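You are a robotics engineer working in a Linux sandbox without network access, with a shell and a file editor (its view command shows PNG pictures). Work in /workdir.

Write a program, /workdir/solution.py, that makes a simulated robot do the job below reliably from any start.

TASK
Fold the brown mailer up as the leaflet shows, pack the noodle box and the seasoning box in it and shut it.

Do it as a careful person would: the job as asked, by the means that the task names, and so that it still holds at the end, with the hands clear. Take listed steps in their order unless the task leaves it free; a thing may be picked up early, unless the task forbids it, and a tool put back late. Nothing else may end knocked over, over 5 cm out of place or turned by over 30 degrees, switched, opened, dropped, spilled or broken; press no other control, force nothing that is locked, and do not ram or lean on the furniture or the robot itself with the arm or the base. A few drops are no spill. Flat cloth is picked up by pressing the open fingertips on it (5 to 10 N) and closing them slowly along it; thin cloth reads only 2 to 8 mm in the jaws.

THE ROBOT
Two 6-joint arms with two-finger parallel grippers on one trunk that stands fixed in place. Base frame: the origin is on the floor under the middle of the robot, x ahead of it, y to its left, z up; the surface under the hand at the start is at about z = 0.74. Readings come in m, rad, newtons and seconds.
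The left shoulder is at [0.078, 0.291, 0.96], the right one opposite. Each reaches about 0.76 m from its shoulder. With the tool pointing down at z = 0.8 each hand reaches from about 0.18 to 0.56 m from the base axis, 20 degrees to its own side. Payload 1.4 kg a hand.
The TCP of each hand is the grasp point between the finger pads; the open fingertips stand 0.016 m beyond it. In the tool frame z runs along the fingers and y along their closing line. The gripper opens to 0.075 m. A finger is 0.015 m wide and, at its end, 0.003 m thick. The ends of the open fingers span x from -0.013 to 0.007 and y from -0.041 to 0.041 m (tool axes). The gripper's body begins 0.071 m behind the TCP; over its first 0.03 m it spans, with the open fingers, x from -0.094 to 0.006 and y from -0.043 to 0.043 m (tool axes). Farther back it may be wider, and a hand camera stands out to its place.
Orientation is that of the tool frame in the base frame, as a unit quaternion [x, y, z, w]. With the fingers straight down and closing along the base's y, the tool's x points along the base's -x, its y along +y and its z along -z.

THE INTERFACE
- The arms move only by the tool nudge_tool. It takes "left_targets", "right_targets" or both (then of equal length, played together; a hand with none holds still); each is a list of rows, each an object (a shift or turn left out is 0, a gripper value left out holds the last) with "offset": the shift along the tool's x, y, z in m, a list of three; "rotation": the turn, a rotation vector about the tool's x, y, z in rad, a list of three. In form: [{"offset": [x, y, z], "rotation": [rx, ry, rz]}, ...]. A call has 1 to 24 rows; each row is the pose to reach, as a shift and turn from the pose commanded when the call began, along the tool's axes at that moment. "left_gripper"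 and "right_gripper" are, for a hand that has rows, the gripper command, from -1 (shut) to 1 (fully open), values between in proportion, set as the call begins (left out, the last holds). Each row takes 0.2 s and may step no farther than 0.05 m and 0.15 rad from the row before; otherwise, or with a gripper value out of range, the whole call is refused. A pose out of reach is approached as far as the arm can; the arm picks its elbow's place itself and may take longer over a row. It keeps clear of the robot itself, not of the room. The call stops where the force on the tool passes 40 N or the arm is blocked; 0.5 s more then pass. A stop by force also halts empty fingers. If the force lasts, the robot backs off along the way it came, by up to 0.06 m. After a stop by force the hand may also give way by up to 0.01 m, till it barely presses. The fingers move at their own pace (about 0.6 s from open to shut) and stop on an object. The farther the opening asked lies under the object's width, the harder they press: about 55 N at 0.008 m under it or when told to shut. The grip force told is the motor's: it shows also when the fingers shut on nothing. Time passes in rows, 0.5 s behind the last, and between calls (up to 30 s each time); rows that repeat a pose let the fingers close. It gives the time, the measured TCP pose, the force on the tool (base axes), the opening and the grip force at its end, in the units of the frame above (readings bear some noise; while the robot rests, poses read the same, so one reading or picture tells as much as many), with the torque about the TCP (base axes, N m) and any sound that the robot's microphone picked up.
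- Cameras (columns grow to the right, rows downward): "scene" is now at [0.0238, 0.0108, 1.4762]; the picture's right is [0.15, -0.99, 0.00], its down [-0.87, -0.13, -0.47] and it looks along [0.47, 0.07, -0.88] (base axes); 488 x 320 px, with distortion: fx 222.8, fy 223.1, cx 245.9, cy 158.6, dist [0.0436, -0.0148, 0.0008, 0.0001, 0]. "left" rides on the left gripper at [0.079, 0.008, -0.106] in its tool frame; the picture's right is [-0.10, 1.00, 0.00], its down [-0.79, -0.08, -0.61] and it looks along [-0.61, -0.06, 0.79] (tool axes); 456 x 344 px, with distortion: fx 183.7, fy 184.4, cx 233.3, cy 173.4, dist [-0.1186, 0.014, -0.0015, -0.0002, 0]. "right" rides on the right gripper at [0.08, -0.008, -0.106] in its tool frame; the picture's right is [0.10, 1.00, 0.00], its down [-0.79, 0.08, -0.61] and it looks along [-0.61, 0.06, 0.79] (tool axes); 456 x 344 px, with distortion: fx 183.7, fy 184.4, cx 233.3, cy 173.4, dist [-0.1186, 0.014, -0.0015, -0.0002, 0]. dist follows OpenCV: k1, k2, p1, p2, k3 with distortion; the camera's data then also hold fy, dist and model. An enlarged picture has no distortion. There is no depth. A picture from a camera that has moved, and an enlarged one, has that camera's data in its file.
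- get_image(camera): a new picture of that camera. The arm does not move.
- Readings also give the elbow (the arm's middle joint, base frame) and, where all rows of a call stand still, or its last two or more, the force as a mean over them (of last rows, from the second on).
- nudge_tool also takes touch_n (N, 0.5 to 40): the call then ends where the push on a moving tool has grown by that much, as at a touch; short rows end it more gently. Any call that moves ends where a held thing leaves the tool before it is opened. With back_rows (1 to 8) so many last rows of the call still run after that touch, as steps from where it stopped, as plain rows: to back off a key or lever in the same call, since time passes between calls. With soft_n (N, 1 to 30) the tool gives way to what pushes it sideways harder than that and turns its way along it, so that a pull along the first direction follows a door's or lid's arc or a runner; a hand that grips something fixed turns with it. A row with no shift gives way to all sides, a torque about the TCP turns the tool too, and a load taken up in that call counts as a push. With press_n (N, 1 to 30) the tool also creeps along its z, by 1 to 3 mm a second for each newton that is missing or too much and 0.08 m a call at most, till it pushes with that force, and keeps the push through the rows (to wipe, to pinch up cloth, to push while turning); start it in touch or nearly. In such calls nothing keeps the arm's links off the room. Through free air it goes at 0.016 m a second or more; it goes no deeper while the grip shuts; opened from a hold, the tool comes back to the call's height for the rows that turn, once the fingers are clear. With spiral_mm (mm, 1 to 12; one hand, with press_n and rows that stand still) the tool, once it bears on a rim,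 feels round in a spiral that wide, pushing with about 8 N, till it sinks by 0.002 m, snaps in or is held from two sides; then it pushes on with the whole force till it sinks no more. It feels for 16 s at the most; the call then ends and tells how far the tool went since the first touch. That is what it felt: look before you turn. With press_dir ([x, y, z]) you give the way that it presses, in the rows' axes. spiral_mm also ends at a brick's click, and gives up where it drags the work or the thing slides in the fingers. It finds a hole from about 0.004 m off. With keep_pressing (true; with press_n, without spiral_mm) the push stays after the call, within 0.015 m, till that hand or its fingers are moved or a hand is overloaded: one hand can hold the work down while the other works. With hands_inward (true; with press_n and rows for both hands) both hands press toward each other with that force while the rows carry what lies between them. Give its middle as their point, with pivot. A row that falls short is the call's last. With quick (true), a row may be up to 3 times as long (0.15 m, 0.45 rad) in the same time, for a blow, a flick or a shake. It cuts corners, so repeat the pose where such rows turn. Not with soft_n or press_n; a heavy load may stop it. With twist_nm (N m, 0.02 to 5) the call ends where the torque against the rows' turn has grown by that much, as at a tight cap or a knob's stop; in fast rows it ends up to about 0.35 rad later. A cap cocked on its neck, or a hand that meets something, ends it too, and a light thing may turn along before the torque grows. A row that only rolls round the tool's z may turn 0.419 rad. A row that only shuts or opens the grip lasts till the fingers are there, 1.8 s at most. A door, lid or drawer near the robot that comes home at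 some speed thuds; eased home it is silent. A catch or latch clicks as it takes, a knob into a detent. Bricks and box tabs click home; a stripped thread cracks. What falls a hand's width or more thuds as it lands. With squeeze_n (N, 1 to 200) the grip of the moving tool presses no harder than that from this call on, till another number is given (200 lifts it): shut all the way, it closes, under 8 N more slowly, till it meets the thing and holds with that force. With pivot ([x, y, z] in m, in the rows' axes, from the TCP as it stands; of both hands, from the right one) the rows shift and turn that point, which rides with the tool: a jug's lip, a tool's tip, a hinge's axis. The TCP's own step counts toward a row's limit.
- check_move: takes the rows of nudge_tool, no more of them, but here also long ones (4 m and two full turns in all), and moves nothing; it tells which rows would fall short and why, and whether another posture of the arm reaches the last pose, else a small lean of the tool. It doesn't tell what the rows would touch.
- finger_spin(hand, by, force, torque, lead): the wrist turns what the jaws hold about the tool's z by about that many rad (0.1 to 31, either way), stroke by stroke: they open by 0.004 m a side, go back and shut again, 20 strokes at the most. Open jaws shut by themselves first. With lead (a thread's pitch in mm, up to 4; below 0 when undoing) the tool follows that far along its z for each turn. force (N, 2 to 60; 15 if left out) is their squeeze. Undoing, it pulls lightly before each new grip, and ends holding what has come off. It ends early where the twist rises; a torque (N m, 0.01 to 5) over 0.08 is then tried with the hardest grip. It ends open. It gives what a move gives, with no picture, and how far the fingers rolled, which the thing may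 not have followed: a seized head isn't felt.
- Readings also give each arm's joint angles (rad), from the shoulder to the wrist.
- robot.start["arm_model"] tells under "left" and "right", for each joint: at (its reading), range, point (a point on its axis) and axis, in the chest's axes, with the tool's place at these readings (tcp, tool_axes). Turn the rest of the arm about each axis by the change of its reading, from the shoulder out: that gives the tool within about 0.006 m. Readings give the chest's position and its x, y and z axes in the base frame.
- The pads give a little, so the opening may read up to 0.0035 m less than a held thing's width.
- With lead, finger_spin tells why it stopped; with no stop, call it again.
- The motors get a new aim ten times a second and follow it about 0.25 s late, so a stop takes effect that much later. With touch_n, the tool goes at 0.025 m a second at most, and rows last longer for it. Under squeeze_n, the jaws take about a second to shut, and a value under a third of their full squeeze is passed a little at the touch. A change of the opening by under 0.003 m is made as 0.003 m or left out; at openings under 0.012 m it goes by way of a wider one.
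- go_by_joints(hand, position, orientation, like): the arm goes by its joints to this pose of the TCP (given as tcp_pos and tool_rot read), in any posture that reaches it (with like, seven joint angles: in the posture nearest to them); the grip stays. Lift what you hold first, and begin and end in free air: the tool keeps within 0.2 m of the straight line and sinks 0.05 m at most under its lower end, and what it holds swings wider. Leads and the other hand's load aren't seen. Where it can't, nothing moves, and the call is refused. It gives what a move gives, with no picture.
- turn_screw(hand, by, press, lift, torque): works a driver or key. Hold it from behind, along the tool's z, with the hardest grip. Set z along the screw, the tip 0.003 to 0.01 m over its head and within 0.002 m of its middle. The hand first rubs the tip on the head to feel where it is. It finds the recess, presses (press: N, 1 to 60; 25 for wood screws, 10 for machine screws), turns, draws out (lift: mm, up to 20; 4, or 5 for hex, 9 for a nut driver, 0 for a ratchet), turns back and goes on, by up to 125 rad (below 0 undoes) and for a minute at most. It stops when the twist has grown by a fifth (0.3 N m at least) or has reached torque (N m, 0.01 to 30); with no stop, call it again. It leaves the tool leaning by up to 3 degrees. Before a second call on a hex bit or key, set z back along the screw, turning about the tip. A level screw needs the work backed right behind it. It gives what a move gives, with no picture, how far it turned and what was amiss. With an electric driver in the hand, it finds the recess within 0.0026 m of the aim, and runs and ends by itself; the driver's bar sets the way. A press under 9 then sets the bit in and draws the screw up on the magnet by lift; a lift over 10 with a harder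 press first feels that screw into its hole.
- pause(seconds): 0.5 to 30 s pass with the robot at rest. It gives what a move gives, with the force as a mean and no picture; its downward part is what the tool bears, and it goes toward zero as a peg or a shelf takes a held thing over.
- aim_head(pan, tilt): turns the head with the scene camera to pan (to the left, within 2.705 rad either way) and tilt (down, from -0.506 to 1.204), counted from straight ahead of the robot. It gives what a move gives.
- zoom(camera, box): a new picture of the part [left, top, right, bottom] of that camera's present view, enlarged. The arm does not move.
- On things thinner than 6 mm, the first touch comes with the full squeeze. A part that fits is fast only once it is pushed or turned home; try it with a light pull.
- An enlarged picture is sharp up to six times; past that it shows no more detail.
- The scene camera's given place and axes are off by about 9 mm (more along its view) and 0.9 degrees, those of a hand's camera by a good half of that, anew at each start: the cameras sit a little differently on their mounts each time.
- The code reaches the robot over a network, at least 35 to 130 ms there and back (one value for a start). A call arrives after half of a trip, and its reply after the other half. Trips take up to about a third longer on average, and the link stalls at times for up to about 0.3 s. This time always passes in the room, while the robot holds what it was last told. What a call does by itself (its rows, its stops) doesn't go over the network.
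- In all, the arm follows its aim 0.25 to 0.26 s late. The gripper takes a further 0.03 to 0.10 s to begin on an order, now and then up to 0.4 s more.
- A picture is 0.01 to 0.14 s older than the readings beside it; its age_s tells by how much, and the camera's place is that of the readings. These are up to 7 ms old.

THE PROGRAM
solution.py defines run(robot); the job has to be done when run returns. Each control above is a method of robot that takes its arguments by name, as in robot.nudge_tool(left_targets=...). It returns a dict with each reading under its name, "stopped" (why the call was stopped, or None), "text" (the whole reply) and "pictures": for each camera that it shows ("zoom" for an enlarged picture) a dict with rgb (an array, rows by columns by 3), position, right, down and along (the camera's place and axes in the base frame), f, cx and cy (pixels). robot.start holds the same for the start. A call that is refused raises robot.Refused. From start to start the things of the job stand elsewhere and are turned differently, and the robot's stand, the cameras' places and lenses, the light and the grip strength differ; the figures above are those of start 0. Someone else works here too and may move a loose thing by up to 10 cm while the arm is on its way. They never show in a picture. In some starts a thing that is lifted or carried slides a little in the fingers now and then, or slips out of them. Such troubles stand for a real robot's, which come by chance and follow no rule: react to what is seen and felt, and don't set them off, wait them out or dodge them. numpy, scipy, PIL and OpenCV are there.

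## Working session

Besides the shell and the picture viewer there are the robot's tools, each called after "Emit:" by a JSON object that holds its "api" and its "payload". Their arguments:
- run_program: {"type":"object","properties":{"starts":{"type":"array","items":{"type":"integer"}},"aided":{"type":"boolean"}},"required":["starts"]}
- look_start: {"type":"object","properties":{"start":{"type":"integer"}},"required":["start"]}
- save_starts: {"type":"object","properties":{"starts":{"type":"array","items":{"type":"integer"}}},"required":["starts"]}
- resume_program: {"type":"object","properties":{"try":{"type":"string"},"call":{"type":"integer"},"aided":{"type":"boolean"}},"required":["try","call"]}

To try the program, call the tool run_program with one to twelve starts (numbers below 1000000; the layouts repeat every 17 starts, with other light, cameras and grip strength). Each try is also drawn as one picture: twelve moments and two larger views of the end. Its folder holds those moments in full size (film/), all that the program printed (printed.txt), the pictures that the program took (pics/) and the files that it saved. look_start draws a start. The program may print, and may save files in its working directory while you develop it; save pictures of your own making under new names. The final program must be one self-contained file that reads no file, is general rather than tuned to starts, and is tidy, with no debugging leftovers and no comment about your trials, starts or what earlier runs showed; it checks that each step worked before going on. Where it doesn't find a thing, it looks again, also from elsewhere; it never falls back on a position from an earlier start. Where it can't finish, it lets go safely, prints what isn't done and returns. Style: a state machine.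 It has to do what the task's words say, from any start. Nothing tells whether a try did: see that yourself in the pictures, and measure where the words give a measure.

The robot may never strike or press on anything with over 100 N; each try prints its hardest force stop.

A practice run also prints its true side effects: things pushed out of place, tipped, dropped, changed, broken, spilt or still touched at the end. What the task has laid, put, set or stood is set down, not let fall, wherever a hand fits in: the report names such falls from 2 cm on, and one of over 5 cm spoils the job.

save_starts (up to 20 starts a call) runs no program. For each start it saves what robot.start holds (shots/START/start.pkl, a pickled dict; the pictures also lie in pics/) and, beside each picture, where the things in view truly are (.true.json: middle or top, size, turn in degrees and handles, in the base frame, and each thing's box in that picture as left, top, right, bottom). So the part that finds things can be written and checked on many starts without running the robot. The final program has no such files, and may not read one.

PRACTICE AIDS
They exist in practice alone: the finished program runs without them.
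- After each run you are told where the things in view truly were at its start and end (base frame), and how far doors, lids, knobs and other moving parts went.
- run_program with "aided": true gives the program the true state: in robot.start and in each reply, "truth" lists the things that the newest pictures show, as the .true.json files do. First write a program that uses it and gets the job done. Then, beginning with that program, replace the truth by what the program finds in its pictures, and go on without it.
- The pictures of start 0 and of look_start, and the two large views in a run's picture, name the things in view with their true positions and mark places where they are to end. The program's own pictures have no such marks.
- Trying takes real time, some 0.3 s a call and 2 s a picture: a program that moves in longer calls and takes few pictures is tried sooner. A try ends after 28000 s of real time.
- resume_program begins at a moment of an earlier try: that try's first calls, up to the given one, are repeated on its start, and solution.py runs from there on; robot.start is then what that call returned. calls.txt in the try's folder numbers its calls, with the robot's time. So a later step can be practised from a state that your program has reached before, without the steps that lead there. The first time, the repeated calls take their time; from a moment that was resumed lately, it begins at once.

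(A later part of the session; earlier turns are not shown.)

```bash
cd /workdir && cat src/k_steps.py
```

```text
# ---------------------------------------------------------------- the leaflet's steps

SIDE_CREASES = "outer", "top", "inner"
BACK_GUESSES = [{"back": angle} for angle in (45, 65, 85)]


def ear_guesses(side):
    return BACK_GUESSES, crease_guesses(("back ear", side)), crease_guesses(("front ear", side))


def levered_guesses(wall):
    """How far a wall's ears may have been bent back against the side flaps."""
    return [{(wall + " ear", side): angle for side in (1, -1)} for angle in (-10, -30, -50)]


def side_angles(side, outer, upper):
    """A side wall's creases, with the fold `upper` shared by the two along its top."""
    return {("outer", side): outer, ("top", side): upper / 2, ("inner", side): upper / 2}


def side_guesses(side):
    return [side_angles(side, *guess) for guess in ((0, 0), (30, 0), (50, 0), (50, 40), (50, 100), (90, 180))]


class Builder(Folder):

    @property
    def far(self):
        """The end of the mailer's x axis that points away from the robot, while its lid lies to a side."""
        return 1 if self.mailer.frame[0, 0] > 0 else -1

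    def lift_edge(self, hinge, side, spot, edge, length):
        """Bends the tuck flap or the front wall a little, so that a finger gets under it."""
        for force in (5.3, 6.3, 7.3):
            self.slide_blank((50, 8))
            if self.mailer.angles[hinge] > 13:
                return
            holder, worker = self.arm_toward(-side * EY), self.arm_toward(side * EY)
            self.hold_down(holder, spot, 20, attitude(90 * side, 45, 180, self.far))
            self.peel(worker, edge, -90 * side, length, force, 90 + 90 * self.far)
            self.let_go(holder)
            self.mailer = self.mailer.changed({hinge: 24})
            self.park()
            self.look_at_crease(hinge, 40)
        if self.mailer.angles[hinge] <= 13:
            raise Trouble("the %s edge does not come up" % hinge)

    def lift_edges(self):
        self.lift_edge("flap", 1, (0, 195), (0, FLAP_END), FLAP_END - FLAP_Y)
        self.lift_edge("front", -1, (30 * self.far, 0), (30 * self.far, -121), 62)

    def raise_back(self, worker):
        """Raises the back wall half way, with a finger under the tuck flap."""
        start, flap = self.mailer.angles["back"], self.mailer.angles["flap"]

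        def under_flap(back, lid, flap):
            angles = {"back": back, "lid": lid, "flap": flap}
            return self.bearing(angles, "flap", (0, 275), attitude(270, 55, 180, self.far))

        self.slip_under(worker, under_flap(start, 0, flap - 6)[0], self.mailer.frame[:3, 1])
        way = [under_flap(a, 12 * min(1, (a - start) / 24), flap + 5 * min(1, (a - start) / 24))
               for a in (start + 4, start + 8, *np.linspace(start + 12, 104, 13))]
        self.move({worker: [worker.pushing(T, normal) for T, normal in way]}, step=20, rest=1)
        say(self, worker, tag="raise")
        self.read(self.robot.pause(seconds=5))
        self.move({worker: [under_flap(a, lid, flap)[0] for a, lid in ((92, 9), (80, 5), (68, 2), (56, 0), (44, 0))]},
                  step=25)
        self.mailer = self.mailer.changed({"back": 54})
        if self.look_at_crease("back") < 40:
            raise Trouble("the back wall does not come up")

    def fold_back(self):
        self.slide_blank((50, 8))
        holder, worker = self.arm_toward(-EY), self.arm_toward(EY)
        self.hold_down(holder, (0, -32), 15, *(attitude(90, lean, 180, self.far) for lean in (35, 47, 58)))
        if self.mailer.angles["back"] < 40:
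            self.raise_back(worker)
        outward, start = self.mailer.frame[:3, 1], self.mailer.angles["back"] - 10
        turned = schedule(self.far, (95, 270, 65, 180), (140, 270, 35, 180))
        T = self.bearing({"back": start}, "back", (0, 108), turned(start))[0]
        self.travel(worker, pose(80 * outward + 5 * EZ) @ T, 0, keep=8)
        self.bend(worker, "back", (0, 108), turned, start, 150 + 3 * self.failures, 25,
                  ramp((50, 0), (80, 3), (134, 4), (146, 10)))
        self.move({worker: [pose(60 * outward + 10 * EZ) @ worker.pose]})
        self.let_go(holder)
        self.park()
        self.look_at_mailer(crease_guesses("back"), levered_guesses("back"))
        if self.mailer.angles["back"] < 83 - 2 * self.failures:
            raise Trouble("the back wall springs back")

    def fold_front(self):
        self.slide_blank((50, 8))
        holder, worker = self.arm_toward(EY), self.arm_toward(-EY)
        self.hold_down(holder, (-24 * self.far, 26), 15, attitude(26, 28, 180, self.far))
        outward, spot = -self.mailer.frame[:3, 1], (-24 * self.far, -106)
        turned = schedule(self.far, (40, 90, 55, 180), (100, 90, 64, 180))
        start = self.mailer.angles["front"]
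        self.slip_under(worker, self.bearing({"front": start - 6}, "front", spot, turned(start))[0], outward)
        self.bend(worker, "front", spot, turned, start + 4, 155 + 2 * self.failures, 25,
                  ramp((25, 0), (45, 3), (134, 3), (146, 10)))
        self.move({worker: [pose(40 * outward + 40 * EZ) @ worker.pose]})
        self.let_go(holder)
        self.park()
        self.look_at_mailer(crease_guesses("front"), levered_guesses("front"))
        if self.mailer.angles["front"] < 82 - 2 * self.failures:
            raise Trouble("the front wall springs back")

    def front_grasp(self, x, lean, side):
        """A hand that pinches the front wall and leans toward this end of it."""
        wall = inverse(self.mailer.frame) @ self.mailer.frames()["front"]
        return pose(apply(wall, (x * side, -98, CARD / 2))) @ attitude(180, lean, 0, side)

    def face_front(self):
        """Takes the mailer by its front wall to where this faces the robot, unless it stands there."""
        goal = placed(max(380, self.near_edge + 72), 0, -90)
        for _ in range(4):
            self.look_at_mailer()
            if (vec(*apart(self.mailer.frame, goal)) < (20, 6)).all() and self.mailer.frame[0, 3] > self.near_edge + 65:
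                return
            way = line(self.mailer.frame, goal)
            holds = [(self.right if side > 0 else self.left, self.front_grasp(x, lean, side))
                     for x, lean in ((35, 20), (26, 47), (0, 5)) for side in (-self.far, self.far)]
            holds = [(arm, grasp) for arm, grasp in holds if arm.margin([T @ grasp for T in way]) > 0.05
                     and self.can_reach(arm, [way[0] @ grasp @ shift(z=-z) for z in (0, 55)], 26, self.room(arm, ["front"]))]
            if not holds:
                raise Trouble("no hand can turn the mailer")
            arm, grasp = holds[0]
            self.pinch(arm, grasp)
            self.move({arm: [T @ grasp for T in line(self.mailer.frame, goal)]}, step=20, swing=5, rest=2)
            self.mailer = self.mailer.changed(frame=goal)
            if self.fit_mailer(spread=LYING * 2):
                self.move({arm: [goal @ inverse(self.mailer.frame) @ arm.aim]}, step=8, swing=3, rest=2)
                self.mailer = self.mailer.changed(frame=goal)
            say(self, arm, tag="turned")
            self.let_loose()
        raise Trouble("the mailer does not come round")

    def hold_front(self, side, force):
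        """The hand that does not work on this side pinches the front wall and presses the mailer on the table."""
        self.face_front()
        holder, grasp = self.arm_toward(-side * EX), self.front_grasp(26, 47, -side)
        self.pinch(holder, grasp)
        self.move({holder: [holder.pushing(self.mailer.frame @ grasp, -force * EZ)]}, step=4, rest=1)

    def let_loose(self):
        """The holding hand lets go of the front wall."""
        holder = self.holder
        self.move({holder: [holder.pose]})
        self.grip({holder: 26})
        self.move({holder: [holder.aim @ shift(z=-55)]}, step=20)
        self.park(holder)

    def fold_ear(self, wall, side, goal):
        """Folds an ear over so far that it stays square to its wall. The back wall yields meanwhile."""
        worker, hinge, back = self.arm_toward(side * EX), (wall + " ear", side), self.mailer.angles["back"]
        start, give = self.mailer.angles[hinge] - 14, None
        if wall == "front":
            spot, choices = (137 * side, -83), [schedule(side, (20, 163, 40, 217), (145, 188, 38, 195))]
        else:
            spot = 134 * side, 83
            choices = [schedule(side, (20, azimuth, 49, 285), (145, 110, 47, 250)) for azimuth in (193, 187, 181)]
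            give = None if "back" in self.locked else ramp((100, back), (147, min(back, 76)))
        for turned in choices:
            before = self.bearing({hinge: start}, hinge, spot, turned(start))[0] @ shift(z=-40)
            if self.can_reach(worker, [before], 0, Room([], self.far_limit), gap=6):
                break
        self.travel(worker, before, 0, keep=8)
        self.bend(worker, hinge, spot, turned, start, goal, give=give)
        self.move({worker: [worker.pose @ shift(z=-60)]})

    def right_back(self, side):
        """Brings the back wall upright again, by a push on a wing of the lid."""
        worker, turned = self.arm_toward(side * EX), attitude(172, 55, 0, side)
        start = self.mailer.angles["back"] - 9

        def at(angle):
            return self.bearing({"back": angle}, ("wing", side), (125 * side, 190), turned)[0]

        self.travel(worker, at(start) @ shift(z=-50), 0, keep=10)
        self.move({worker: [at(angle) for angle in np.linspace(start, 94, 6)]}, step=15, rest=2)
        say(self, worker, tag="upright")
        self.move({worker: [at(86), at(78), at(72), at(72) @ shift(z=-60)]}, step=12)
        self.mailer = self.mailer.changed({"back": 86})

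    def set_ears(self, side):
        """Makes the ears of a side stand square and the back wall upright, pushing further each time."""
        pushes = {"back": 0, "front": 0, "wall": 0}
        while max(pushes.values()) < 4:
            self.look_at_mailer(*ear_guesses(side))
            angles = self.mailer.angles
            open_ears = [wall for wall in ("back", "front") if angles[wall + " ear", side] < 85]
            if angles["back"] < (62 if open_ears else 85 - 2 * pushes["wall"]):
                self.right_back(side)
                pushes["wall"] += 1
            elif open_ears:
                self.fold_ear(open_ears[0], side, min(156 + 5 * pushes[open_ears[0]], 166))
                pushes[open_ears[0]] += 1
            else:
                return
        raise Trouble("the ears do not stay square")

    def fold_ears(self, side):
        self.hold_front(side, 14)
        self.set_ears(side)
        self.park(self.arm_toward(side * EX))
        self.let_loose()

    def raise_side(self, side):
        """Tilts the mailer so that a finger gets under a side flap, and folds this up."""
        worker, holder = self.arm_toward(side * EX), self.holder
        grasp, turned = self.front_grasp(26, 47, -side), attitude(180, 55, 270, side)
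        frame = self.mailer.frame
        outward = side * frame[:3, 0]

        def under(angle, radius):
            return self.bearing({("outer", side): angle}, ("outer", side), (side * (SIDE_X + radius), -35), turned)

        self.travel(worker, pose(40 * outward + 30 * EZ) @ under(0, 125)[0], 0)
        self.move({holder: [frame @ turn(EY, -7 * side, (-SIDE_X * side, 0, 0)) @ grasp]}, step=5, swing=2, rest=1)
        say(self, holder, tag="tilted")
        self.slip_under(worker, under(0, 112)[0], outward)
        self.move({holder: [holder.pushing(frame @ grasp, -12 * EZ)], worker: [under(12, 114)[0]]}, step=6, swing=2, rest=1)
        way = [under(*key) for key in ((22, 114), (32, 112), (42, 108), (50, 95), (56, 75), (60, 52))]
        self.move({worker: [worker.pushing(T, 1.5 * normal) for T, normal in way]}, step=14)
        say(self, worker, tag="raised")
        self.bend(worker, ("outer", side), (side * (SIDE_X + 52), -35), lambda angle: turned, 66, 96, 6)
        self.move({worker: [pose(70 * outward + 10 * EZ) @ worker.pose]})
        self.park(worker)
        self.look_at_mailer(side_guesses(side))
        if self.mailer.angles["outer", side] < 35:
            raise Trouble("the side wall does not come up")

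    def astride(self, side, angles, depth, tilt, width=None):
        """An open hand with one fingertip on the inner wall, `depth` from its crease, and the other outside.

        Gives its pose, the way the fingertip pushes and the opening at which the other one meets the outer wall.
        """
        turned = turn(EY, side * tilt) @ attitude(90, 40 - tilt / 5, 270)
        angles = {(name, side): a for name, a in zip(SIDE_CREASES, angles)}
        T, normal = self.bearing(angles, ("inner", side), (side * (INNER_X + depth), -5), turned)
        if width is None:
            width = (SIDE_X + CARD / 2 - side * (inverse(self.mailer.frame) @ T)[0, 3]) / cos(tilt) - 2
        across = T[:3, 1] * np.sign(side * T[:3, 1] @ self.mailer.frame[:3, 0])
        return pose((width / 2 + 2) * across) @ T, normal, width

    def roll_side(self, side):
        worker = self.arm_toward(side * EX)
        outward = side * self.mailer.frame[:3, 0]
        opening = self.astride(side, (90, 90, 0), 18, 55)[2]

        def opened(outer, top, force):
            T, normal, _ = self.astride(side, (outer, top, 0), 18, 55, opening)
            return worker.pushing(T, force * normal - 5 * (top / 90) ** 2 * outward)

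        start = self.mailer.angles["outer", side] - 5
        self.travel(worker, pose(35 * outward) @ opened(start, 0, 0), opening, keep=8)
        self.move({worker: [opened(a, 0, 1) for a in np.linspace(start, 90, 5)]}, step=12)
        for tops in ((8, 20, 35), (50, 65), (80, 92)):
            self.move({worker: [opened(90, top, 7) for top in tops]}, step=6, rest=1)
            say(self, worker, tag="top %d" % tops[-1])
            if np.linalg.norm(worker.push) > 24:
                raise Trouble("the side wall does not roll over the ears")
        for top, inner, depth, tilt, down in ((95, 15, 22, 45, 6), (95, 30, 28, 28, 5), (95, 46, 35, 10, 3), (95, 60, 42, 0, 1)):
            T, _, width = self.astride(side, (90, top, inner), depth, tilt)
            self.move({worker: [worker.pushing(T, -5 * outward - down * EZ)]}, {worker: width}, swing=5, rest=1, squeeze_n=25)
            say(self, worker, tag="close %d" % width)

    def on_side(self, side, width, tilt=0):
        """A hand astride the double wall, with its outer finger against it."""
        at = shift(side * (SIDE_X + CARD / 2 - width / 2), -5, 24)
        return self.mailer.frame @ at @ turn(EY, side * tilt) @ attitude(90, 40, 270)

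    def squeeze_side(self, side):
        """Rocks the shut jaws till the tabs stand over their slots; a last tilt inward shears them down."""
        worker, outward = self.arm_toward(side * EX), side * self.mailer.frame[:3, 0]

        def rock(tilt, down=3):
            T = worker.pushing(self.on_side(side, worker.width, tilt), -3 * outward - down * EZ)
            self.move({worker: [T]}, {worker: 0}, swing=4, rest=1, squeeze_n=25)
            say(self, worker, tag="rock %d" % tilt)
            return worker.width < 10.3

        home = 0
        for tilt in (0,) + (8, -2) * 7:
            home += rock(tilt)
            if home == 2:
                break
        for tilt in (-6, -9 - self.failures):
            rock(tilt, 8)
        self.move({worker: [worker.pose]})
        self.grip({worker: worker.width + 20})
        self.move({worker: [shift(z=75) @ worker.aim]}, step=20)
        self.mailer = self.mailer.changed(side_angles(side, 90, 180))
        self.park(worker)
        self.look_at_mailer(side_guesses(side))
        say(self, worker, tag="rolled")
        if self.mailer.angles["outer", side] < 78:
            raise Trouble("the inner wall does not stay down")

    def seat_side(self, side):
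        """Presses on the rolled wall's top, so that its tabs go home."""
        worker = self.arm_toward(side * EX)
        T = self.mailer.frame @ touching(vec(92 * side, 0, 67), -EZ, attitude(90, 30, 0, side))
        self.travel(worker, shift(z=25) @ T, 0, keep=10)
        self.move({worker: [shift(z=6) @ T, T]}, step=8, rest=1)
        for force in (10, 22):
            self.move({worker: [worker.pushing(shift(z=-1) @ T, -force * EZ)]}, rest=2)
            say(self, worker, tag="seat %d %s" % (force, worker.force))
        self.let_go(worker)
        self.park(worker)

    def fold_side(self, side):
        """Makes a double side wall round the ears."""
        worker = self.arm_toward(side * EX)
        self.hold_front(side, 12)
        if self.mailer.angles["outer", side] < 35:
            self.set_ears(side)
            self.raise_side(side)
        if self.mailer.angles["outer", side] < 78:
            self.clicks = 0
            self.roll_side(side)
        elif not self.clicks:
            T = self.on_side(side, 12)
            self.travel(worker, shift(z=60) @ T, 30, keep=8)
            self.move({worker: [T]}, step=12, rest=1)
        if not self.clicks:
            self.squeeze_side(side)
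            self.seat_side(side)
        self.let_loose()
        self.look_at_mailer(side_guesses(side))
        if self.mailer.angles["outer", side] < 78 or not self.clicks:
            raise Trouble("the side wall's tabs have not gone home")
        square = ["front", "back"] + [(name, side) for name in SIDE_CREASES + ("front ear", "back ear")]
        self.mailer = self.mailer.changed(dict.fromkeys(square, 90.0))
        self.locked |= set(square)
```

```bash
cd /workdir && cat src/l_shut.py src/m_job.py
```

```text
# ---------------------------------------------------------------- packing and shutting

TUCK_X = -40.0
TUCK_KEYS = [(14, 110, 4), (23, 113, 6), (32, 115, 10), (42, 117, 19), (51, 121, 28), (58, 122, 35), (66, 120, 42)]
LID_GUESSES = [{"lid": lid, "flap": flap} for lid in range(0, 90, 22) for flap in (25, 60, 92)]


class Packer(Builder):

    def packed_box(self, name, level):
        """The box as it is seen inside the mailer, lying this high, or None."""
        picture = self.scene(apply(self.mailer.frame, block((-90, 90), (-58, 58), (0, 50))))
        box = find_box(name, picture, self.white, TABLE + level)
        log("packed", box and (inverse(self.mailer.frame) @ box.frame)[:3, 3], box and yaw_of(box.frame), self.robot.tstr())
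        if box and (abs(apply(inverse(self.mailer.frame), box.frame[:3, 3])[:2]) < (SIDE_X, WALL_Y)).all():
            return box
        return None

    def pack(self, name):
        """Sets a box into the mailer: the noodle box on the base, the seasoning box on the noodle box."""
        self.face_front()
        spot = vec(0, 13, CARD)
        if name == "seasoning box":
            spot = apply(inverse(self.mailer.frame) @ self.boxes["noodle box"].frame, BOX_SIZES["noodle box"][2] * EZ)
        if not self.failures or not self.packed_box(name, spot[2]):
            self.clear_box(name, mailer_points(self.mailer)[::4])
            self.put_in(self.boxes[name], spot)
            self.look_at_mailer()
        box = self.packed_box(name, spot[2])
        if box is None:
            raise Trouble("the %s is not to be seen in the mailer" % name)
        self.boxes[name] = box

    def put_in(self, box, spot):
        arm, grasp = self.arm_for(box), self.grasps(box)[0]
        tipped = turn(EX, 14, (0, -box.size[1] / 2, 0))

        def over(height):
            return self.mailer.frame @ shift(*spot[:2], height) @ tipped @ hand(grasp[:3, 3], -EZ, -arm.side * EX)

        self.take_box(arm, box, grasp)
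        self.move({arm: [shift(z=25) @ box.frame @ grasp]}, step=15)
        self.approach(arm, shift(x=-15) @ over(85), None, keep=12)
        lead = self.steer(arm, [(over(76), 0 * EZ)], step=15)
        lead = self.steer(arm, [(over(spot[2] + 8), 0 * EZ)], lead, step=15)
        self.move({arm: [pose(lead) @ over(spot[2] - 3)]}, step=4, rest=1)
        say(self, arm, tag="down")
        arm.load = []
        self.grip({arm: box.size[1] + 4})
        self.grip({arm: box.size[1] + 12})
        self.move({arm: [over(spot[2]) @ shift(z=-25), over(spot[2] + 10) @ shift(z=-60)]}, step=15)
        self.park(arm)

    def fold_wing(self, side):
        """One finger pushes a wing round while the other gets behind the lid; then the jaws close on both."""
        worker, hinge = self.arm_toward(side * EX), ("wing", side)
        self.hold_front(side, 14)
        give = ramp((-14, 0), (15, 9), (90, 0))

        def at(angle, width):
            T, normal = self.bearing({hinge: angle, "lid": give(angle)}, hinge, (side * (WING_X + 32), 160), attitude(174, 69, 354, side))
            return pose((width / 2 + 1.5) * self.mailer.frame[:3, 1]) @ T, normal * np.interp(angle, (0, 30, 100, 125), (0, 3, 3, 0))

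        rest, goal = self.look_at_crease(hinge), 152
        for _ in range(3):
            if rest >= 86:
                break
            self.travel(worker, at(rest - 14, 52)[0] @ shift(z=-40), 52, keep=8)
            lead = self.steer(worker, [at(a, 52) for a in np.linspace(rest - 14, 103, 12)], step=12)
            say(self, worker, tag="round")
            for angle in (113, 125, 138, goal):
                width = 32 * sin(angle) + CARD + max(0, 130 - angle) / 2
                lead = self.steer(worker, [at(angle, width)], lead, widths={worker: width}, step=6, squeeze_n=25)
                say(self, worker, tag="wing %d w%.0f" % (angle, width))
            self.read(self.robot.pause(seconds=10))
            say(self, worker, tag="held")
            self.move({worker: [at(120, 52)[0], at(100, 52)[0], at(75, 52)[0], at(75, 52)[0] @ shift(z=-50)]}, {worker: 52}, step=12)
            self.mailer = self.mailer.changed({hinge: set_angle(goal)})
            rest = self.look_at_crease(hinge)
            goal += min(90 - rest, 8)
        self.park(worker)
        self.let_loose()
        if self.look_at_crease(hinge) < 84:
            raise Trouble("the wing springs back")

    def look_at_lid(self):
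        """Fits lid and tuck flap to a picture from beside the mailer, as the head sees both nearly edge on."""
        arm = self.right
        views = [self.mailer.frame @ shift(205, -20, 180) @ attitude(175, lean, 180) for lean in (58, 52, 46)]
        self.travel(arm, max(views, key=lambda T: min(arm.margin([T]), 0.1)), FULL_WIDTH, rest=2, keep=30)
        pictures, loose = [self.hand_picture(arm)], {"lid": 9.0, "flap": 12.0}
        keep_look(self, pictures, "side", None)
        fit = max((Fit(self.mailer.changed(guess), pictures, vec(4, 4, 3, 0.7, 0.7, 1.5), loose)
                   for guess in LID_GUESSES), key=lambda f: f.score)
        seen_log(self, fit, loose)
        if fit.share < 0.5:
            raise Trouble("the lid does not look as it should")
        self.mailer = self.mailer.changed({hinge: fit.mailer.angles[hinge] for hinge in loose})
        self.locked |= set(loose)
        return self.mailer.angles["lid"], self.mailer.angles["flap"]

    def at_flap_edge(self, lid, flap, lean, above):
        """A hand from the front whose fingers' flank passes this far above the tuck flap's edge."""
        edge = apply(self.mailer.changed({"lid": lid, "flap": flap}).frames()["flap"], (0, FLAP_END, CARD / 2))
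        R = pose(R=self.mailer.frame[:3, :3]) @ attitude(92, lean, 2)
        return pose(edge + 14 * R[:3, 2] + above * np.sign(R[2, 1]) * R[:3, 1]) @ R

    def fold_flap(self, goal):
        """Presses on the tuck flap's edge with a nearly level finger, so that it folds while the lid stays up."""
        arm, lid, flap = self.right, self.mailer.angles["lid"], self.mailer.angles["flap"]
        down = -self.mailer.frames()["lid"][:3, 1]

        def at(angle):
            leaning = lid + (angle - flap) / 10
            T = self.at_flap_edge(leaning, angle, 76, 4.5 + max(0, leaning + angle - 100) / 4)
            return T, down * np.clip(angle - flap, 0, 25) / (7 * sin(angle))

        self.travel(arm, shift(z=25) @ at(flap)[0], 0, keep=12)
        lead = self.steer(arm, [(shift(z=7) @ at(flap)[0], 0 * EZ)], step=8)
        for angles in np.linspace(flap, goal, 9).reshape(3, 3):
            lead = self.steer(arm, [at(angle) for angle in angles], lead, step=8)
            say(self, arm, tag="flap %d lead %s" % (angles[-1], lead.round()))
        self.read(self.robot.pause(seconds=5))
        self.move({arm: [at(angle)[0] for angle in np.linspace(goal - 15, 40, 5)] + [shift(z=30) @ at(30)[0]]}, step=12)
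        self.mailer = self.mailer.changed({"flap": set_angle(goal)})
        if self.look_at_lid()[1] < 48:
            raise Trouble("the tuck flap springs back")

    def open_lid(self):
        """Lifts a half shut lid by the tuck flap's edge and bends it back, so that it stays up."""
        arm, lid, flap = self.right, self.mailer.angles["lid"], self.mailer.angles["flap"]
        lean = ramp((0, 42), (45, 32), (65, 22))
        self.block_back()
        T = self.at_flap_edge(lid, flap, lean(lid), -14)
        self.travel(arm, T @ shift(z=-30), 0, keep=10)
        lead = self.steer(arm, [(T @ shift(z=6), 0 * EZ)], step=10)
        for angles in np.linspace(lid, -24, 9).reshape(3, 3):
            way = [(self.at_flap_edge(a, flap - 6, lean(a), -6) @ shift(z=6), 0 * EZ) for a in angles]
            lead = self.steer(arm, way, lead, step=15)
            say(self, arm, tag="open %d" % angles[-1])
        self.read(self.robot.pause(seconds=10))
        way = [self.at_flap_edge(a, flap, lean(a), -9) for a in (-10, 5, 20, 35)]
        self.move({arm: way + [way[-1] @ shift(z=-50)]}, step=15)
        self.mailer = self.mailer.changed({"lid": 12})
        self.let_go(self.left)
        self.park(self.left)
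        if self.look_at_lid()[0] > 30:
            raise Trouble("the lid does not stay up")

    def block_back(self):
        """The left fingertips stand on the table behind the back wall, so that the mailer cannot slide off."""
        arm = self.left
        behind = touching(vec(TUCK_X, WALL_Y + CARD / 2, 3), -EY, attitude(195, 49, 275, -1))
        self.approach(arm, self.mailer.frame @ shift(0, 22, 35) @ behind, 0)
        self.holder, T, back = arm, self.mailer.frame @ behind, self.mailer.frame[:3, 1]
        lead = self.steer(arm, [(pose(12 * back + 8 * EZ) @ T, 0 * EZ), (pose(5 * EZ) @ T, -back)], step=10)
        self.move({arm: [pose(lead) @ arm.pushing(shift(z=-2) @ T, -15 * EZ - push * back) for push in (1, 4)]},
                  step=5, rest=1)
        say(self, arm, tag="block")
        self.look_at_mailer()

    def over_lid(self, lean):
        """A hand that closes across the lid's front edge, with its fingers' lowest corners at 0, and the way it opens."""
        aslant = np.interp(lean, (10, 40), (30, 15))
        T = pose(R=self.mailer.frame[:3, :3]) @ turn(EX, lean) @ shift(z=6 * sin(aslant)) @ attitude(180, aslant, 0)
        return T, self.mailer.frame[:3, :3] @ vec(0, cos(lean), sin(lean))

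    def astride_lid(self, lid, flap, lean, width=None):
        """An open hand with a fingertip on the tuck flap, the force that it takes and the opening that meets the lid."""
        frames = self.mailer.changed({"lid": lid, "flap": flap}).frames()
        T, across = self.over_lid(lean)
        tip, normal = apply(frames["flap"], (TUCK_X, FLAP_Y + 36, 0)), frames["lid"][:3, 2]
        force = frames["flap"][:3, 2] * 4 * np.clip((flap - self.mailer.angles["flap"]) / 45, 0, 1)
        if width is None:
            width = (apply(frames["lid"], (0, FLAP_Y, 0)) - tip) @ normal / (across @ normal)
            force = force + 3 * normal
        return pose(tip + width / 2 * across) @ T, force, width

    def on_lid(self, lid, lean, width):
        """A hand of this opening whose upper fingertip bears on the lid near its front, and the force that it takes."""
        frame = self.mailer.changed({"lid": lid}).frames()["lid"]
        T, across = self.over_lid(lean)
        return pose(apply(frame, (TUCK_X, FLAP_Y - 28, 0)) - width / 2 * across) @ T, 4 * frame[:3, 2]

    def tuck(self):
        """Astride the lid's front edge, the right hand leads the flap in behind the front wall.

        The mailer is taken to slide back as far as the fingertips behind it give way.
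        """
        arm, lid, flap = self.right, self.mailer.angles["lid"], self.mailer.angles["flap"]
        frame, blocked_at = self.mailer.frame, self.left.pose[:3, 3]
        T = self.astride_lid(lid, flap, 8, 60)[0]
        self.travel(arm, shift(z=30) @ T, 60, keep=10)
        lead = self.steer(arm, [(shift(z=8) @ T, 0 * EZ)], step=8)
        way = [self.astride_lid(lid + (f - flap) / 7, f, 6, 60)[:2] for f in np.linspace(flap, 106, 5)]
        lead = self.steer(arm, way, lead, step=8)
        say(self, arm, tag="down lead %s" % lead.round())
        for key in TUCK_KEYS:
            if key[0] > lid + 6:
                slid = max(0, (self.left.pose[:3, 3] - blocked_at) @ frame[:3, 1])
                self.mailer = self.mailer.changed(frame=frame @ shift(y=slid))
                T, force, width = self.astride_lid(*key)
                lead = self.steer(arm, [(T, force)], lead, widths={arm: width}, step=6, swing=4, squeeze_n=25)
                say(self, arm, tag="tuck %s w%.0f slid %.1f lead %s" % (key[:2], width, slid, lead.round()))
        self.mailer = self.mailer.changed({"lid": 68, "flap": 104})
        return self.steer(arm, [self.on_lid(69, 26, 41)], lead, widths={arm: 41}, step=5, swing=4)

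    def press_lid(self, lead):
        """The upper fingertip presses the lid home and keeps it so for a while."""
        arm = self.right
        for lid in (72, 80, 89):
            lead = self.steer(arm, [self.on_lid(lid, 16, 54)], lead, widths={arm: 54}, step=5, swing=4)
            say(self, arm, tag="lid %d" % lid)
        T = self.on_lid(90, 16, 54)[0]
        self.move({arm: [pose(lead) @ arm.pushing(T, -10 * EZ)]}, rest=1)
        self.read(self.robot.pause(seconds=20))
        say(self, arm, tag="pressed")
        self.move({arm: [T, shift(z=20) @ T]}, step=5)
        self.move({arm: [shift(z=130) @ T]})
        self.mailer = self.mailer.changed({"lid": 88, "flap": 92})

    def shut(self):
        lid, flap = self.look_at_lid()
        if lid > 70 or flap > 85:
            self.block_back()
            self.travel(self.right, shift(z=30) @ self.on_lid(min(lid, 72), 16, 54)[0], 54, keep=10)
            self.press_lid(0 * EZ)
        else:
            if lid > 30:
                self.open_lid()
            self.face_front()
            if flap < 48 or lid > 30:
                self.fold_flap(122 if lid > 30 else 106)
            self.block_back()
            self.press_lid(self.tuck())
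        self.let_go(self.left)
        self.read(self.robot.pause(seconds=20))
        lid = self.look_at_lid()[0]
        self.park()
        if lid < 78:
            raise Trouble("the lid does not stay shut")



# ---------------------------------------------------------------- the state machine

class Job(Packer):

    def find_things(self):
        self.move({arm: [shift(z=max(1, 930 - arm.pose[2, 3])) @ arm.pose] for arm in self.arms})
        self.park()
        self.search_mailer(Mailer(np.eye(4)), range(0, 360, 5))
        self.survey()
        for name in BOX_SIZES:
            self.look_at_box(name)

    def back_out(self, arm):
        """Frees a hand from whatever it touches; a box that it still holds goes back to where it was taken."""
        if arm.load and arm.width > 15:
            self.travel(arm, shift(z=20) @ arm.taken_at, keep=10)
            return self.set_down(arm, arm.taken_at)
        arm.load = []
        if arm.pose[2, 3] > TABLE + 280 or abs(arm.aimed - PARKED).max() < 0.05:
            return
        self.sweep(arm, [arm.joints])
        if arm.width > 1.5:
            self.grip({arm: arm.width + 22})
        for upward in (0.2, 1.0, 5.0):
            T = pose(60 * unit(upward * EZ - arm.pose[:3, 2])) @ arm.pose
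            if self.can_reach(arm, [T], arm.width, Room([], self.far_limit)):
                return self.move({arm: [T]}, step=12)

    def recover(self, guesses):
        """Lets go, the holding hand last, and looks at the mailer before and after the arms are parked."""
        self.locked -= {hinge for group in guesses for hinge in group[0]}
        steps = [lambda arm=arm: self.back_out(arm) for arm in sorted(self.arms, key=lambda arm: arm is self.holder)]
        if self.mailer:
            steps += [lambda: self.look_at_mailer(*guesses), self.park, lambda: self.look_at_mailer(*guesses)]
        for step in steps:
            try:
                step()
            except (Trouble, self.robot.Refused) as trouble:
                print("While letting go:", trouble)


class State:
    """A step of the job, the state that follows it, and how the creases may stand if it breaks off."""

    def __init__(self, step, following, *guesses):
        self.step, self.following, self.guesses = step, following, guesses


STATES = {
    "find the things": State(Job.find_things, "calibrate the cameras"),
    "calibrate the cameras": State(lambda job: job.learn_errors(6), "make room"),
    "make room": State(Job.make_room, "slide the blank"),
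    "slide the blank": State(Job.slide_blank, "calibrate the arms"),
    "calibrate the arms": State(lambda job: job.learn_errors(9), "lift the edges"),
    "lift the edges": State(Job.lift_edges, "fold the back wall", crease_guesses("flap", 40), crease_guesses("front", 40)),
    "fold the back wall": State(Job.fold_back, "fold the front wall", crease_guesses("back")),
    "fold the front wall": State(Job.fold_front, "fold the right ears", crease_guesses("front")),
    "fold the right ears": State(lambda job: job.fold_ears(1), "fold the left ears", *ear_guesses(1)),
    "fold the left ears": State(lambda job: job.fold_ears(-1), "fold the right side", *ear_guesses(-1)),
    "fold the right side": State(lambda job: job.fold_side(1), "fold the left side", BACK_GUESSES, side_guesses(1)),
    "fold the left side": State(lambda job: job.fold_side(-1), "pack the noodle box", side_guesses(-1)),
    "pack the noodle box": State(lambda job: job.pack("noodle box"), "pack the seasoning box"),
    "pack the seasoning box": State(lambda job: job.pack("seasoning box"), "fold the right wing"),
    "fold the right wing": State(lambda job: job.fold_wing(1), "fold the left wing", crease_guesses(("wing", 1))),
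    "fold the left wing": State(lambda job: job.fold_wing(-1), "shut the lid", crease_guesses(("wing", -1))),
    "shut the lid": State(Job.shut, None),
}
MOST_FAILURES = 4


def run(robot):
    job, name = Job(robot), "find the things"
    while name:
        checkpoint(job, name)
        state = STATES[name]
        try:
            state.step(job)
            name, job.failures = state.following, 0
        except (Trouble, robot.Refused) as trouble:
            print("Trouble in '%s': %s" % (name, trouble))
            job.failures += 1
            job.recover(state.guesses)
            if job.failures >= MOST_FAILURES:
                print("Not done:", ", ".join(list(STATES)[list(STATES).index(name):]))
                return
    print("The mailer is folded, packed and shut.")
```

```bash
cd /workdir && cat src/h_work.py src/i_place.py
```

```text
# ---------------------------------------------------------------- looking and getting about

VIEW_TURNS = [(-15, 0, 0), (10, 30, 70), (-45, -35, -60), (-40, 35, -75), (8, -30, -80), (-45, -30, 85),
              (-55, 20, 30), (5, -40, 25), (-10, 42, -20)]
GAZES = [(0.0, 1.1), (0.55, 1.0), (-0.55, 1.0)]
PARKED = vec(-1.2, 0.2, 1.55, 1.25, np.pi / 2, 0)
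LYING = vec(4, 4, 0.2, 0.05, 0.05, 2)
UNCALIBRATED = vec(8, 8, 8, 1, 1, 2)


def crease_guesses(hinge, top=110):
    low = -44 if "ear" in hinge[0] else 0
    return [{hinge: angle} for angle in range(low, top, 22)]


class Worker(Rig):
    """The robot with what it knows of the table, the mailer and the boxes."""

    def __init__(self, robot):
        super().__init__(robot)
        for arm in self.arms:
            arm.mount = inverse(arm.forward(arm.joints)) @ reported_pose(robot.start["pictures"][arm.name])
        self.head_error = np.zeros(6)
        self.head = self.gaze = None
        self.mailer = None
        self.boxes = {}
        self.near_edge, self.right_end, self.left_end, self.far_limit = 100.0, -500.0, 500.0, 640.0
        self.white = None
        self.sightings, self.places = [], []
        self.locked = set()
        self.holder = None
        self.failures = 0

    def solids(self):
        """What hides the mailer or its outline: the robot, and the floor before the table."""
        floor = Solid(block((60, self.near_edge + 5), (-700, 700), (TABLE - 1, TABLE)))
        return ([s for arm in self.arms for s in arm_solids(arm, arm.joints, arm.width)]
                + [(floor, np.eye(4)), (TRUNK[0], np.eye(4))])

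    def room(self, arm, but=()):
        other = self.other(arm)
        points = [mailer_points(self.mailer, but)] if self.mailer else []
        points += [box.points() for name, box in self.boxes.items() if name not in but]
        return Room(points, self.far_limit, arm_solids(other, other.joints, other.width))

    def travel(self, arm, goal, width=None, rest=0, keep=18.0):
        """Takes a hand through free air to a pose, or to joint angles."""
        if goal.ndim == 2:
            goal, margin = arm.solve(goal)
            if margin < 0:
                raise Trouble("a pose lies out of the %s arm's reach" % arm.name)
        if width is not None and width < arm.width - 10:
            self.grip({arm: width})
        widest = arm.width if width is None else max(width, arm.width)
        for _ in range(3):
            way = plan_way(arm, arm.aimed, goal, widest, self.room(arm), keep)
            if way is None:
                break
            try:
                return self.sweep(arm, way, width, rest)
            except OutOfReach:
                self.anchor(arm)
        raise Trouble("the %s arm finds no free way" % arm.name)

    def park(self, *arms):
        for arm in arms or self.arms:
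            if abs(arm.aimed - PARKED).max() > 0.05:
                self.travel(arm, PARKED)
            if arm.adrift:
                self.anchor(arm)

    def turn_head(self, pan=0.0, tilt=1.1):
        if self.gaze != (pan, tilt):
            self.read(self.robot.aim_head(pan=pan, tilt=tilt))
            self.gaze, self.head = (pan, tilt), None

    def look_around(self, find, name):
        """What `find` finds with the head straight, or else with the head turned."""
        for gaze in GAZES:
            self.turn_head(*gaze)
            found = find()
            if found:
                break
        self.turn_head()
        if not found:
            raise Trouble("the %s is not to be seen" % name)
        return found

    def scene(self, points=None, border=12):
        """A picture from the head, enlarged to these points if there are any."""
        if points is None or self.head is None:
            data = self.robot.get_image(camera="scene")["pictures"]["scene"]
            self.head = {**data, "rgb": data["rgb"] * 0}
        if points is not None:
            whole = Picture(self.head, reported_pose(self.head) @ twist(self.head_error))
            pixels = whole.project(points)[0]
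            low, high = pixels.min(0) - border, pixels.max(0) + border
            half = np.minimum(max(((high - low) / whole.size).max(), 1 / 6), 1) * whole.size / 2
            middle = np.clip((low + high) / 2, half, whole.size - half)
            box = [int(round(v)) for v in np.r_[middle - half, middle + half]]
            data = self.robot.zoom(camera="scene", box=box)["pictures"]["zoom"]
        picture = Picture(data, reported_pose(data) @ twist(self.head_error), self.solids())
        picture.reported = reported_pose(data)
        return picture

    def hand_picture(self, arm):
        data = self.robot.get_image(camera=arm.name)["pictures"][arm.name]
        return Picture(data, arm.camera_pose(arm.joints), self.solids())

    def search_mailer(self, shape, yaws):
        """Finds the mailer, folded like `shape` and turned by one of these angles, anywhere on the table."""
        def find():
            picture = self.scene()
            fits = [Fit(shape.changed(frame=T), [picture], vec(10, 10, 0.2, 0.05, 0.05, 4))
                    for T in TopView(picture).likely_places(shape, yaws, picture.eye[:3, 3])]
            best = max(fits, key=lambda fit: fit.score)
            return best.mailer if best.share > 0.45 else None

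        self.mailer = self.look_around(find, "mailer")

    def survey(self):
        self.near_edge = 100.0
        view = TopView(self.scene())
        self.white = view.table_colour
        self.near_edge, self.right_end, self.left_end, self.far_limit = view.table_bounds(self.mailer)

    def fit_mailer(self, *guesses, spread=LYING):
        """Fits the mailer's place and creases to a new picture; each list of guesses is tried in turn.

        Gives False if the picture speaks against the model, which stays as it is if the arms hide the mailer.
        """
        known, spread = self.mailer, spread if self.places else np.maximum(spread, UNCALIBRATED)
        guesses = [group for group in guesses if self.locked.isdisjoint(group[0])]
        loose = {h: 3.0 for h in HINGES if any(abs(a) > 5 and hangs_on(h, n) for n, a in known.angles.items())}
        loose.update({h: 9.0 for group in guesses for h in group[0]})
        loose = {h: doubt for h, doubt in loose.items() if h not in self.locked}
        pictures = [self.scene(np.vstack([known.changed(guess).corners() for guess in sum(guesses, [{}])]))]
        keep_look(self, pictures, guesses, spread)
        fit = Fit(known, pictures, spread, loose)
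        for group in guesses:
            fits = [Fit(known.changed(guess), pictures, spread, loose) for guess in group
                    if any(abs(known.angles[h] - angle) > 10 for h, angle in guess.items())]
            fit = max([fit] + fits, key=lambda f: f.score)
            known = known.changed({h: fit.mailer.angles[h] for h in group[0]})
        if fit.share < 0.6:
            fit = max(fit, Fit(fit.mailer, pictures, spread * 4, loose), key=lambda f: f.score)
        seen_log(self, fit, loose)
        if fit.shown > 55 and fit.share > 0.5:
            T = fit.mailer.frame
            self.mailer = fit.mailer.changed(frame=placed(*T[:2, 3], yaw_of(T)))
        return fit.shown <= 55 or fit.share > 0.5

    def look_at_mailer(self, *guesses, spread=LYING):
        """Brings the model up to date, and searches the table if the mailer is not where it was."""
        if not self.fit_mailer(*guesses, spread=spread):
            self.search_mailer(self.mailer, yaw_of(self.mailer.frame) + np.arange(-70, 71, 5))
            if not self.fit_mailer(*guesses, spread=spread):
                raise Trouble("the mailer does not look as it should")

    def look_at_crease(self, hinge, top=110):
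        self.look_at_mailer(crease_guesses(hinge, top))
        return self.mailer.angles[hinge]

    def look_at_box(self, name):
        """Finds a box on the table: where it was last seen, else anywhere."""
        areas = [(self.boxes[name].frame[:3, 3], 110)] if name in self.boxes else []
        areas += [(vec(self.near_edge + 230, y, TABLE), 270) for y in (480, -480, 0)]

        def find():
            for middle, half in areas:
                box = find_box(name, self.scene(middle + block((-half, half), (-half, half), (0,))), self.white)
                if box:
                    return box if half < 200 else find_box(name, self.scene(box.points()), self.white) or box
            return next(filter(None, (find_box(name, self.hand_picture(arm), self.white) for arm in self.arms)), None)

        self.boxes[name] = self.look_around(find, name)
        return self.boxes[name]

    def approach(self, arm, T, width, keep=10):
        """Goes to a pose near the mailer and makes sure that the mailer still lies there."""
        before = self.mailer.frame
        self.travel(arm, T, width, keep=keep)
        if not self.fit_mailer() or (vec(*apart(before, self.mailer.frame)) > (8, 3)).any():
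            raise Trouble("the mailer is no longer where it was")

    def view_pose(self, arm, turns, chance):
        """Joint angles at which the hand is turned about so and its camera shows much of the blank."""
        room, best = self.room(arm), (70, None)
        eye = Picture(self.robot.start["pictures"][arm.name], np.eye(4))
        outline = np.vstack([PANELS[n].outline for n in NAMES])
        outline = apply(self.mailer.frame, np.insert(outline, 2, 0, 1))
        for k in range(60):
            at = apply(self.mailer.frame, (*chance.uniform((-130, -70), (130, 180)), chance.uniform(60, 140)))
            pitch, lean, roll = np.radians(turns) * (1 - k / 150)
            azimuth = np.arctan2(*(at - arm.base)[1::-1])
            R = about_z(azimuth) @ about_y(pitch) @ about_x(arm.side * lean) @ about_z(arm.side * roll) @ FINGERS_DOWN
            q, margin = arm.solve(pose(at, R))
            if margin > 0.1:
                eye.eye = arm.camera_pose(q)
                pixels, shown = eye.project(outline)
                count = 100 * (shown & (pixels[:, 1] < 150 + 0.5 * abs(pixels[:, 0] - eye.centre[0]))).mean()
                count = 70 + count - 0.3 * k
                if count > best[0] and room.gap(arm_solids(arm, q, FULL_WIDTH)) > 35:
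                    best = count, q
        return best[1]

    def learn_errors(self, views):
        """Looks at the flat blank with all cameras and fits the robot's hidden errors to it."""
        self.look_at_mailer()
        session, chance = len(self.places), np.random.default_rng()
        picture = self.scene(self.mailer.corners())
        first = Fit(self.mailer, [picture], UNCALIBRATED)
        sightings = [Sighting(None, picture.reported, picture, first, session)]
        for arm in self.arms:
            goals = [q for q in (self.view_pose(arm, t, chance) for t in VIEW_TURNS[:views]) if q is not None]
            pictures = []
            while goals:
                goal = goals.pop(int(np.argmin([abs(q - arm.aimed).max() for q in goals])))
                self.travel(arm, goal, FULL_WIDTH, rest=2, keep=30)
                picture = self.hand_picture(arm)
                fit = Fit(self.mailer, [picture], vec(5, 5, 5, 1, 1, 1) * (1 if session else 4))
                pictures.append(picture)
                if fit.count > 60 and fit.share > 0.55:
                    sightings.append(Sighting(arm, arm.joints, picture, fit, session))
            self.park(arm)
            if sum(s.arm is arm for s in sightings) < views // 2:
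                raise Trouble("the %s camera does not find the blank where it was" % arm.name)
            arm.ends = finger_ends(arm, pictures)
        last = Fit(first.mailer, [self.scene(self.mailer.corners())], UNCALIBRATED)
        if last.share < 0.6 * first.share or (vec(*apart(first.mailer.frame, last.mailer.frame)) > (3, 1)).any():
            raise Trouble("the blank has been moved")
        self.sightings += sightings
        self.head_error, self.places = calibrate(self.arms, self.head_error, self.sightings, self.places + [self.mailer.frame])
        self.mailer = Mailer(self.places[-1])
        self.survey()
        log("calibrated", len(sightings), "table", self.near_edge, self.right_end, self.left_end, self.far_limit)

# ---------------------------------------------------------------- moving things about

BLANK_MIDDLE = vec(0, 60, 0)


def line(A, B, step=15.0, swing=5.0, about=(0, 0, 0)):
    """Poses from A to B, on which the point `about` goes straight."""
    P = pose(about)
    n = max(1, int(np.ceil((vec(*apart(A @ P, B @ P)) / (step, swing)).max())))
    return [between(A @ P, B @ P, k / n) @ inverse(P) for k in range(n + 1)]


class Mover(Worker):

    def work_place(self):
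        """Where the blank's walls are raised: before the robot, with the lid to the nearer side."""
        return placed(min(400, self.far_limit - 225), 0, 0 if self.mailer.frame[0, 0] > 0 else 180)

    def blank_way(self):
        """The blank's frames on its way to the work place: first along, then round."""
        now, goal = self.mailer.frame, self.work_place()
        arrived = pose(apply(goal, BLANK_MIDDLE) - apply(now, BLANK_MIDDLE)) @ now
        if apart(now, goal)[1] < 15:
            return line(now, goal, about=BLANK_MIDDLE)
        return line(now, arrived)[:-1] + line(arrived, goal, about=BLANK_MIDDLE)

    def drag(self, ways):
        """Presses shut fingertips down on what lies under their first poses and draws it through the others."""
        self.move({arm: [shift(z=z) @ way[0] for z in (14, 6, 1, -3, -6)] for arm, way in ways.items()}, rest=1)
        for _ in range(4):
            log("drag", *[arm.push.round() for arm in ways])
            light = [arm for arm in ways if arm.push[2] > -9]
            if light:
                self.move({arm: [shift(z=-2.5) @ arm.aim] for arm in light}, rest=1)

        self.move({arm: [shift(z=arm.aim[2, 3] - way[0][2, 3]) @ T for T in way[1:]] for arm, way in ways.items()},
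                  step=18, rest=2)
        for _ in range(4):
            lags = {arm: (way[-1] - arm.pose)[:2, 3] for arm, way in ways.items()}
            log("lag", *[lag.round() for lag in lags.values()], *[arm.push.round() for arm in ways])
            leads = {arm: [shift(*lag.clip(-14, 14)) @ arm.aim] for arm, lag in lags.items() if np.linalg.norm(lag) > 4}
            if not leads or any(arm.margin(lead) < 0.04 or np.linalg.norm(arm.push) > 24 for arm, lead in leads.items()):
                break
            self.move(leads, step=8, rest=2)
        self.move({arm: [shift(z=5) @ arm.pose, shift(z=45) @ arm.pose] for arm in ways})

    def can_reach(self, arm, poses, width, room, gap=3.0):
        solved = [arm.solve(T) for T in poses]
        return (min(m for _, m in solved) > 0.05
                and all(room.gap(arm_solids(arm, q, width)) > gap for q, _ in solved))

    def track(self, arm, spot, way, both):
        """The poses of a fingertip that stays on this spot of the blank, as far along its way as it can."""
        poses = []
        for frame in way:
            at = apply(frame, (*spot, CARD))
            T = hand(at, -EZ, arm.base - at)
            if (at[0] < max(self.near_edge + 35, 265) or (both and arm.side * (at - apply(frame, BLANK_MIDDLE))[1] < 80)
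                    or arm.margin([T, shift(z=45) @ T]) < 0.12):
                break
            poses.append(T)
        return poses

    def stroke(self, way):
        """Tracks for one hand that draws the blank along, or for two that also turn it."""
        flat = [PANELS[name] for name, T in self.mailer.frames().items() if T[2, 2] > cos(6)]
        spots = [p for p in np.array(block(range(-210, 211, 15), range(-105, 280, 15), (0,)))[:, :2]
                 if all(min(panel.outside(p + d) for panel in flat) < 0
                        for d in 17 * vec((1, 1), (1, -1), (-1, 1), (-1, -1)))]
        along = apply(way[-1], BLANK_MIDDLE) - apply(way[0], BLANK_MIDDLE)

        def best(arms, both):
            tracks = [(arm, self.track(arm, spot, way, both), np.linalg.norm(spot - BLANK_MIDDLE[:2]))
                      for arm in arms for spot in spots]
            if both:
                ranked = sorted((t for t in tracks if t[2] > 100), key=lambda t: -len(t[1]) - min(t[2], 170) / 100)
            else:
                ranked = sorted((t for t in tracks if t[2] < 130), key=lambda t: t[2] / 15 - len(t[1]))
            rooms = {arm: self.room(arm) for arm in arms}
            for arm, poses, _ in ranked:
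                if len(poses) > 1 and self.can_reach(arm, [shift(z=15) @ poses[0]], 0, rooms[arm], 8):
                    return {arm: poses}
            raise Trouble("no hand can slide the blank")

        if np.linalg.norm(along) > 90:
            way = line(way[0], pose(along) @ way[0])
            ways = best(self.arms, False)
        else:
            ways = {**best([self.left], True), **best([self.right], True)}
        count = min(len(poses) for poses in ways.values())
        return {arm: poses[:count] for arm, poses in ways.items()}, way[count - 1]

    def slide_blank(self, tolerance=(15, 5)):
        """Slides the blank to the work place, unless it lies within this distance and angle of it."""
        self.look_at_mailer()
        for _ in range(9):
            if (vec(*apart(self.mailer.frame, self.work_place())) < tolerance).all():
                return
            ways, reached = self.stroke(self.blank_way())
            for arm, way in ways.items():
                self.approach(arm, shift(z=30) @ way[0], 0, keep=18)
            self.drag(ways)
            self.mailer = self.mailer.changed(frame=between(self.mailer.frame, reached, 0.9))
            self.park()
            self.look_at_mailer(spread=LYING * 3)
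        raise Trouble("the blank does not come to the work place")

    def arm_for(self, box):
        return self.left if box.frame[1, 3] > 0 else self.right

    def grasps(self, box, leans=(0,)):
        """The ways in which the nearer hand can take a box by its long sides, in the box's frame."""
        arm = self.arm_for(box)
        room = self.room(arm, but=[box.name])
        grasps = [turn(EY, lean, (0, 0, 5)) @ hand(vec(0, 0, 5), -EZ, s * EX) for lean in leans for s in (1, -1)]
        return [g for g in grasps if self.can_reach(arm, [box.frame @ g], FULL_WIDTH, room, gap=-3)
                and self.can_reach(arm, [shift(z=z) @ box.frame @ g for z in (12, 45)], FULL_WIDTH, room, gap=7)]

    def draw_nearer(self, arm, box):
        """Draws a box that lies too far off toward the arm, with a fingertip on its top."""
        top = apply(box.frame, box.size[2] * EZ)
        inward = unit((arm.base - top) * (1, 1, 0))
        for lean in range(20, 70, 5):
            T = hand(top + 5 * sin(lean) * EZ, -cos(lean) * EZ - sin(lean) * inward, inward)
            if arm.margin([T, shift(z=30) @ T]) > 0.08:
                self.travel(arm, shift(z=30) @ T, 0)
                return self.drag({arm: line(T, pose(110 * inward) @ T)})
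        raise Trouble("the %s lies out of reach" % box.name)

    def take_box(self, arm, box, grasp):
        """Grips a box after a close look at it, and lifts it a little."""
        self.travel(arm, shift(z=45) @ box.frame @ grasp, FULL_WIDTH, rest=1)
        seen = find_box(box.name, self.hand_picture(arm), self.white, near=box.frame[:3, 3])
        turned = seen and wrap(2 * (yaw_of(seen.frame) - yaw_of(box.frame))) / 2
        log("box by hand", seen and seen.frame[:2, 3] - box.frame[:2, 3], turned)
        if seen is None or np.linalg.norm(seen.frame[:2, 3] - box.frame[:2, 3]) > 25 or abs(turned) > 10:
            raise Trouble("the %s is no longer where it was" % box.name)
        box.frame = placed(*seen.frame[:2, 3], yaw_of(box.frame) + turned)
        T = box.frame @ grasp
        self.move({arm: [shift(z=35) @ T]})
        self.move({arm: [T]}, step=12, rest=1)
        self.grip({arm: 0}, squeeze_n=25)
        if abs(arm.width - box.size[1]) > 6:
            raise Trouble("the %s is not in the fingers" % box.name)
        del self.boxes[box.name]
        arm.load, arm.taken_at = [Solid(apply(inverse(T), box.points((2, 2, 2))))], T
        self.move({arm: [shift(z=12) @ T]}, step=15)

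    def set_down(self, arm, T):
        """Lowers the box in the fingers onto the table and lets it go."""
        self.move({arm: [shift(z=-1) @ T]}, step=6, rest=1)
        arm.load = []
        self.grip({arm: FULL_WIDTH})
        self.move({arm: [shift(z=45) @ T]})

    def clear_box(self, name, taken):
        """Sets a box aside unless it lies clear of the points in `taken`, where an upright hand can take it."""
        def spare(frame):
            return np.linalg.norm(Box(name, frame).points((5, 3, 1))[:, None, :2] - taken[:, :2], axis=2).min()

        for _ in range(5):
            box = self.look_at_box(name)
            if self.grasps(box) and spare(box.frame) > 40:
                return
            arm, grasps = self.arm_for(box), self.grasps(box, (0, 15, -15, 30, -30, 45, -45))
            if grasps:
                room = self.room(arm, but=[name])
                homes = [placed(x, arm.side * y, yaw) for y in range(450, 640, 20)
                         for x in self.near_edge + vec(85, 130, 180, 230) for yaw in range(0, 360, 30)
                         if self.right_end + 55 < arm.side * y < self.left_end - 55 and x > 300]
                homes.sort(key=lambda H: sum(apart(H, box.frame)) + 100 * abs(H[1, 0]))
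                plans = ((g, H) for H in homes if spare(H) > 55 and self.grasps(Box(name, shift(x=15) @ H))
                         for g in grasps[:3]
                         if self.can_reach(arm, [shift(z=12) @ T @ g for T in line(box.frame, H, 50, 20)], 60, room))
                grasp, home = next(plans, (None, None))
                if grasp is None:
                    raise Trouble("there is no room to set the %s aside" % name)
                self.take_box(arm, box, grasp)
                self.move({arm: [shift(z=12) @ home @ grasp]}, step=20)
                self.set_down(arm, home @ grasp)
                self.boxes[name] = Box(name, home)
            else:
                self.draw_nearer(arm, box)
            self.park(arm)
        raise Trouble("the %s does not get out of the way" % name)

    def make_room(self):
        self.look_at_mailer()
        taken = [mailer_points(self.mailer.changed(frame=frame))[::12] for frame in self.blank_way()[::2]]
        taken = np.vstack(taken + [block(np.linspace(200, 640, 16), np.linspace(-370, 370, 25), (TABLE,))])
        for name in BOX_SIZES:
            self.clear_box(name, taken)
```

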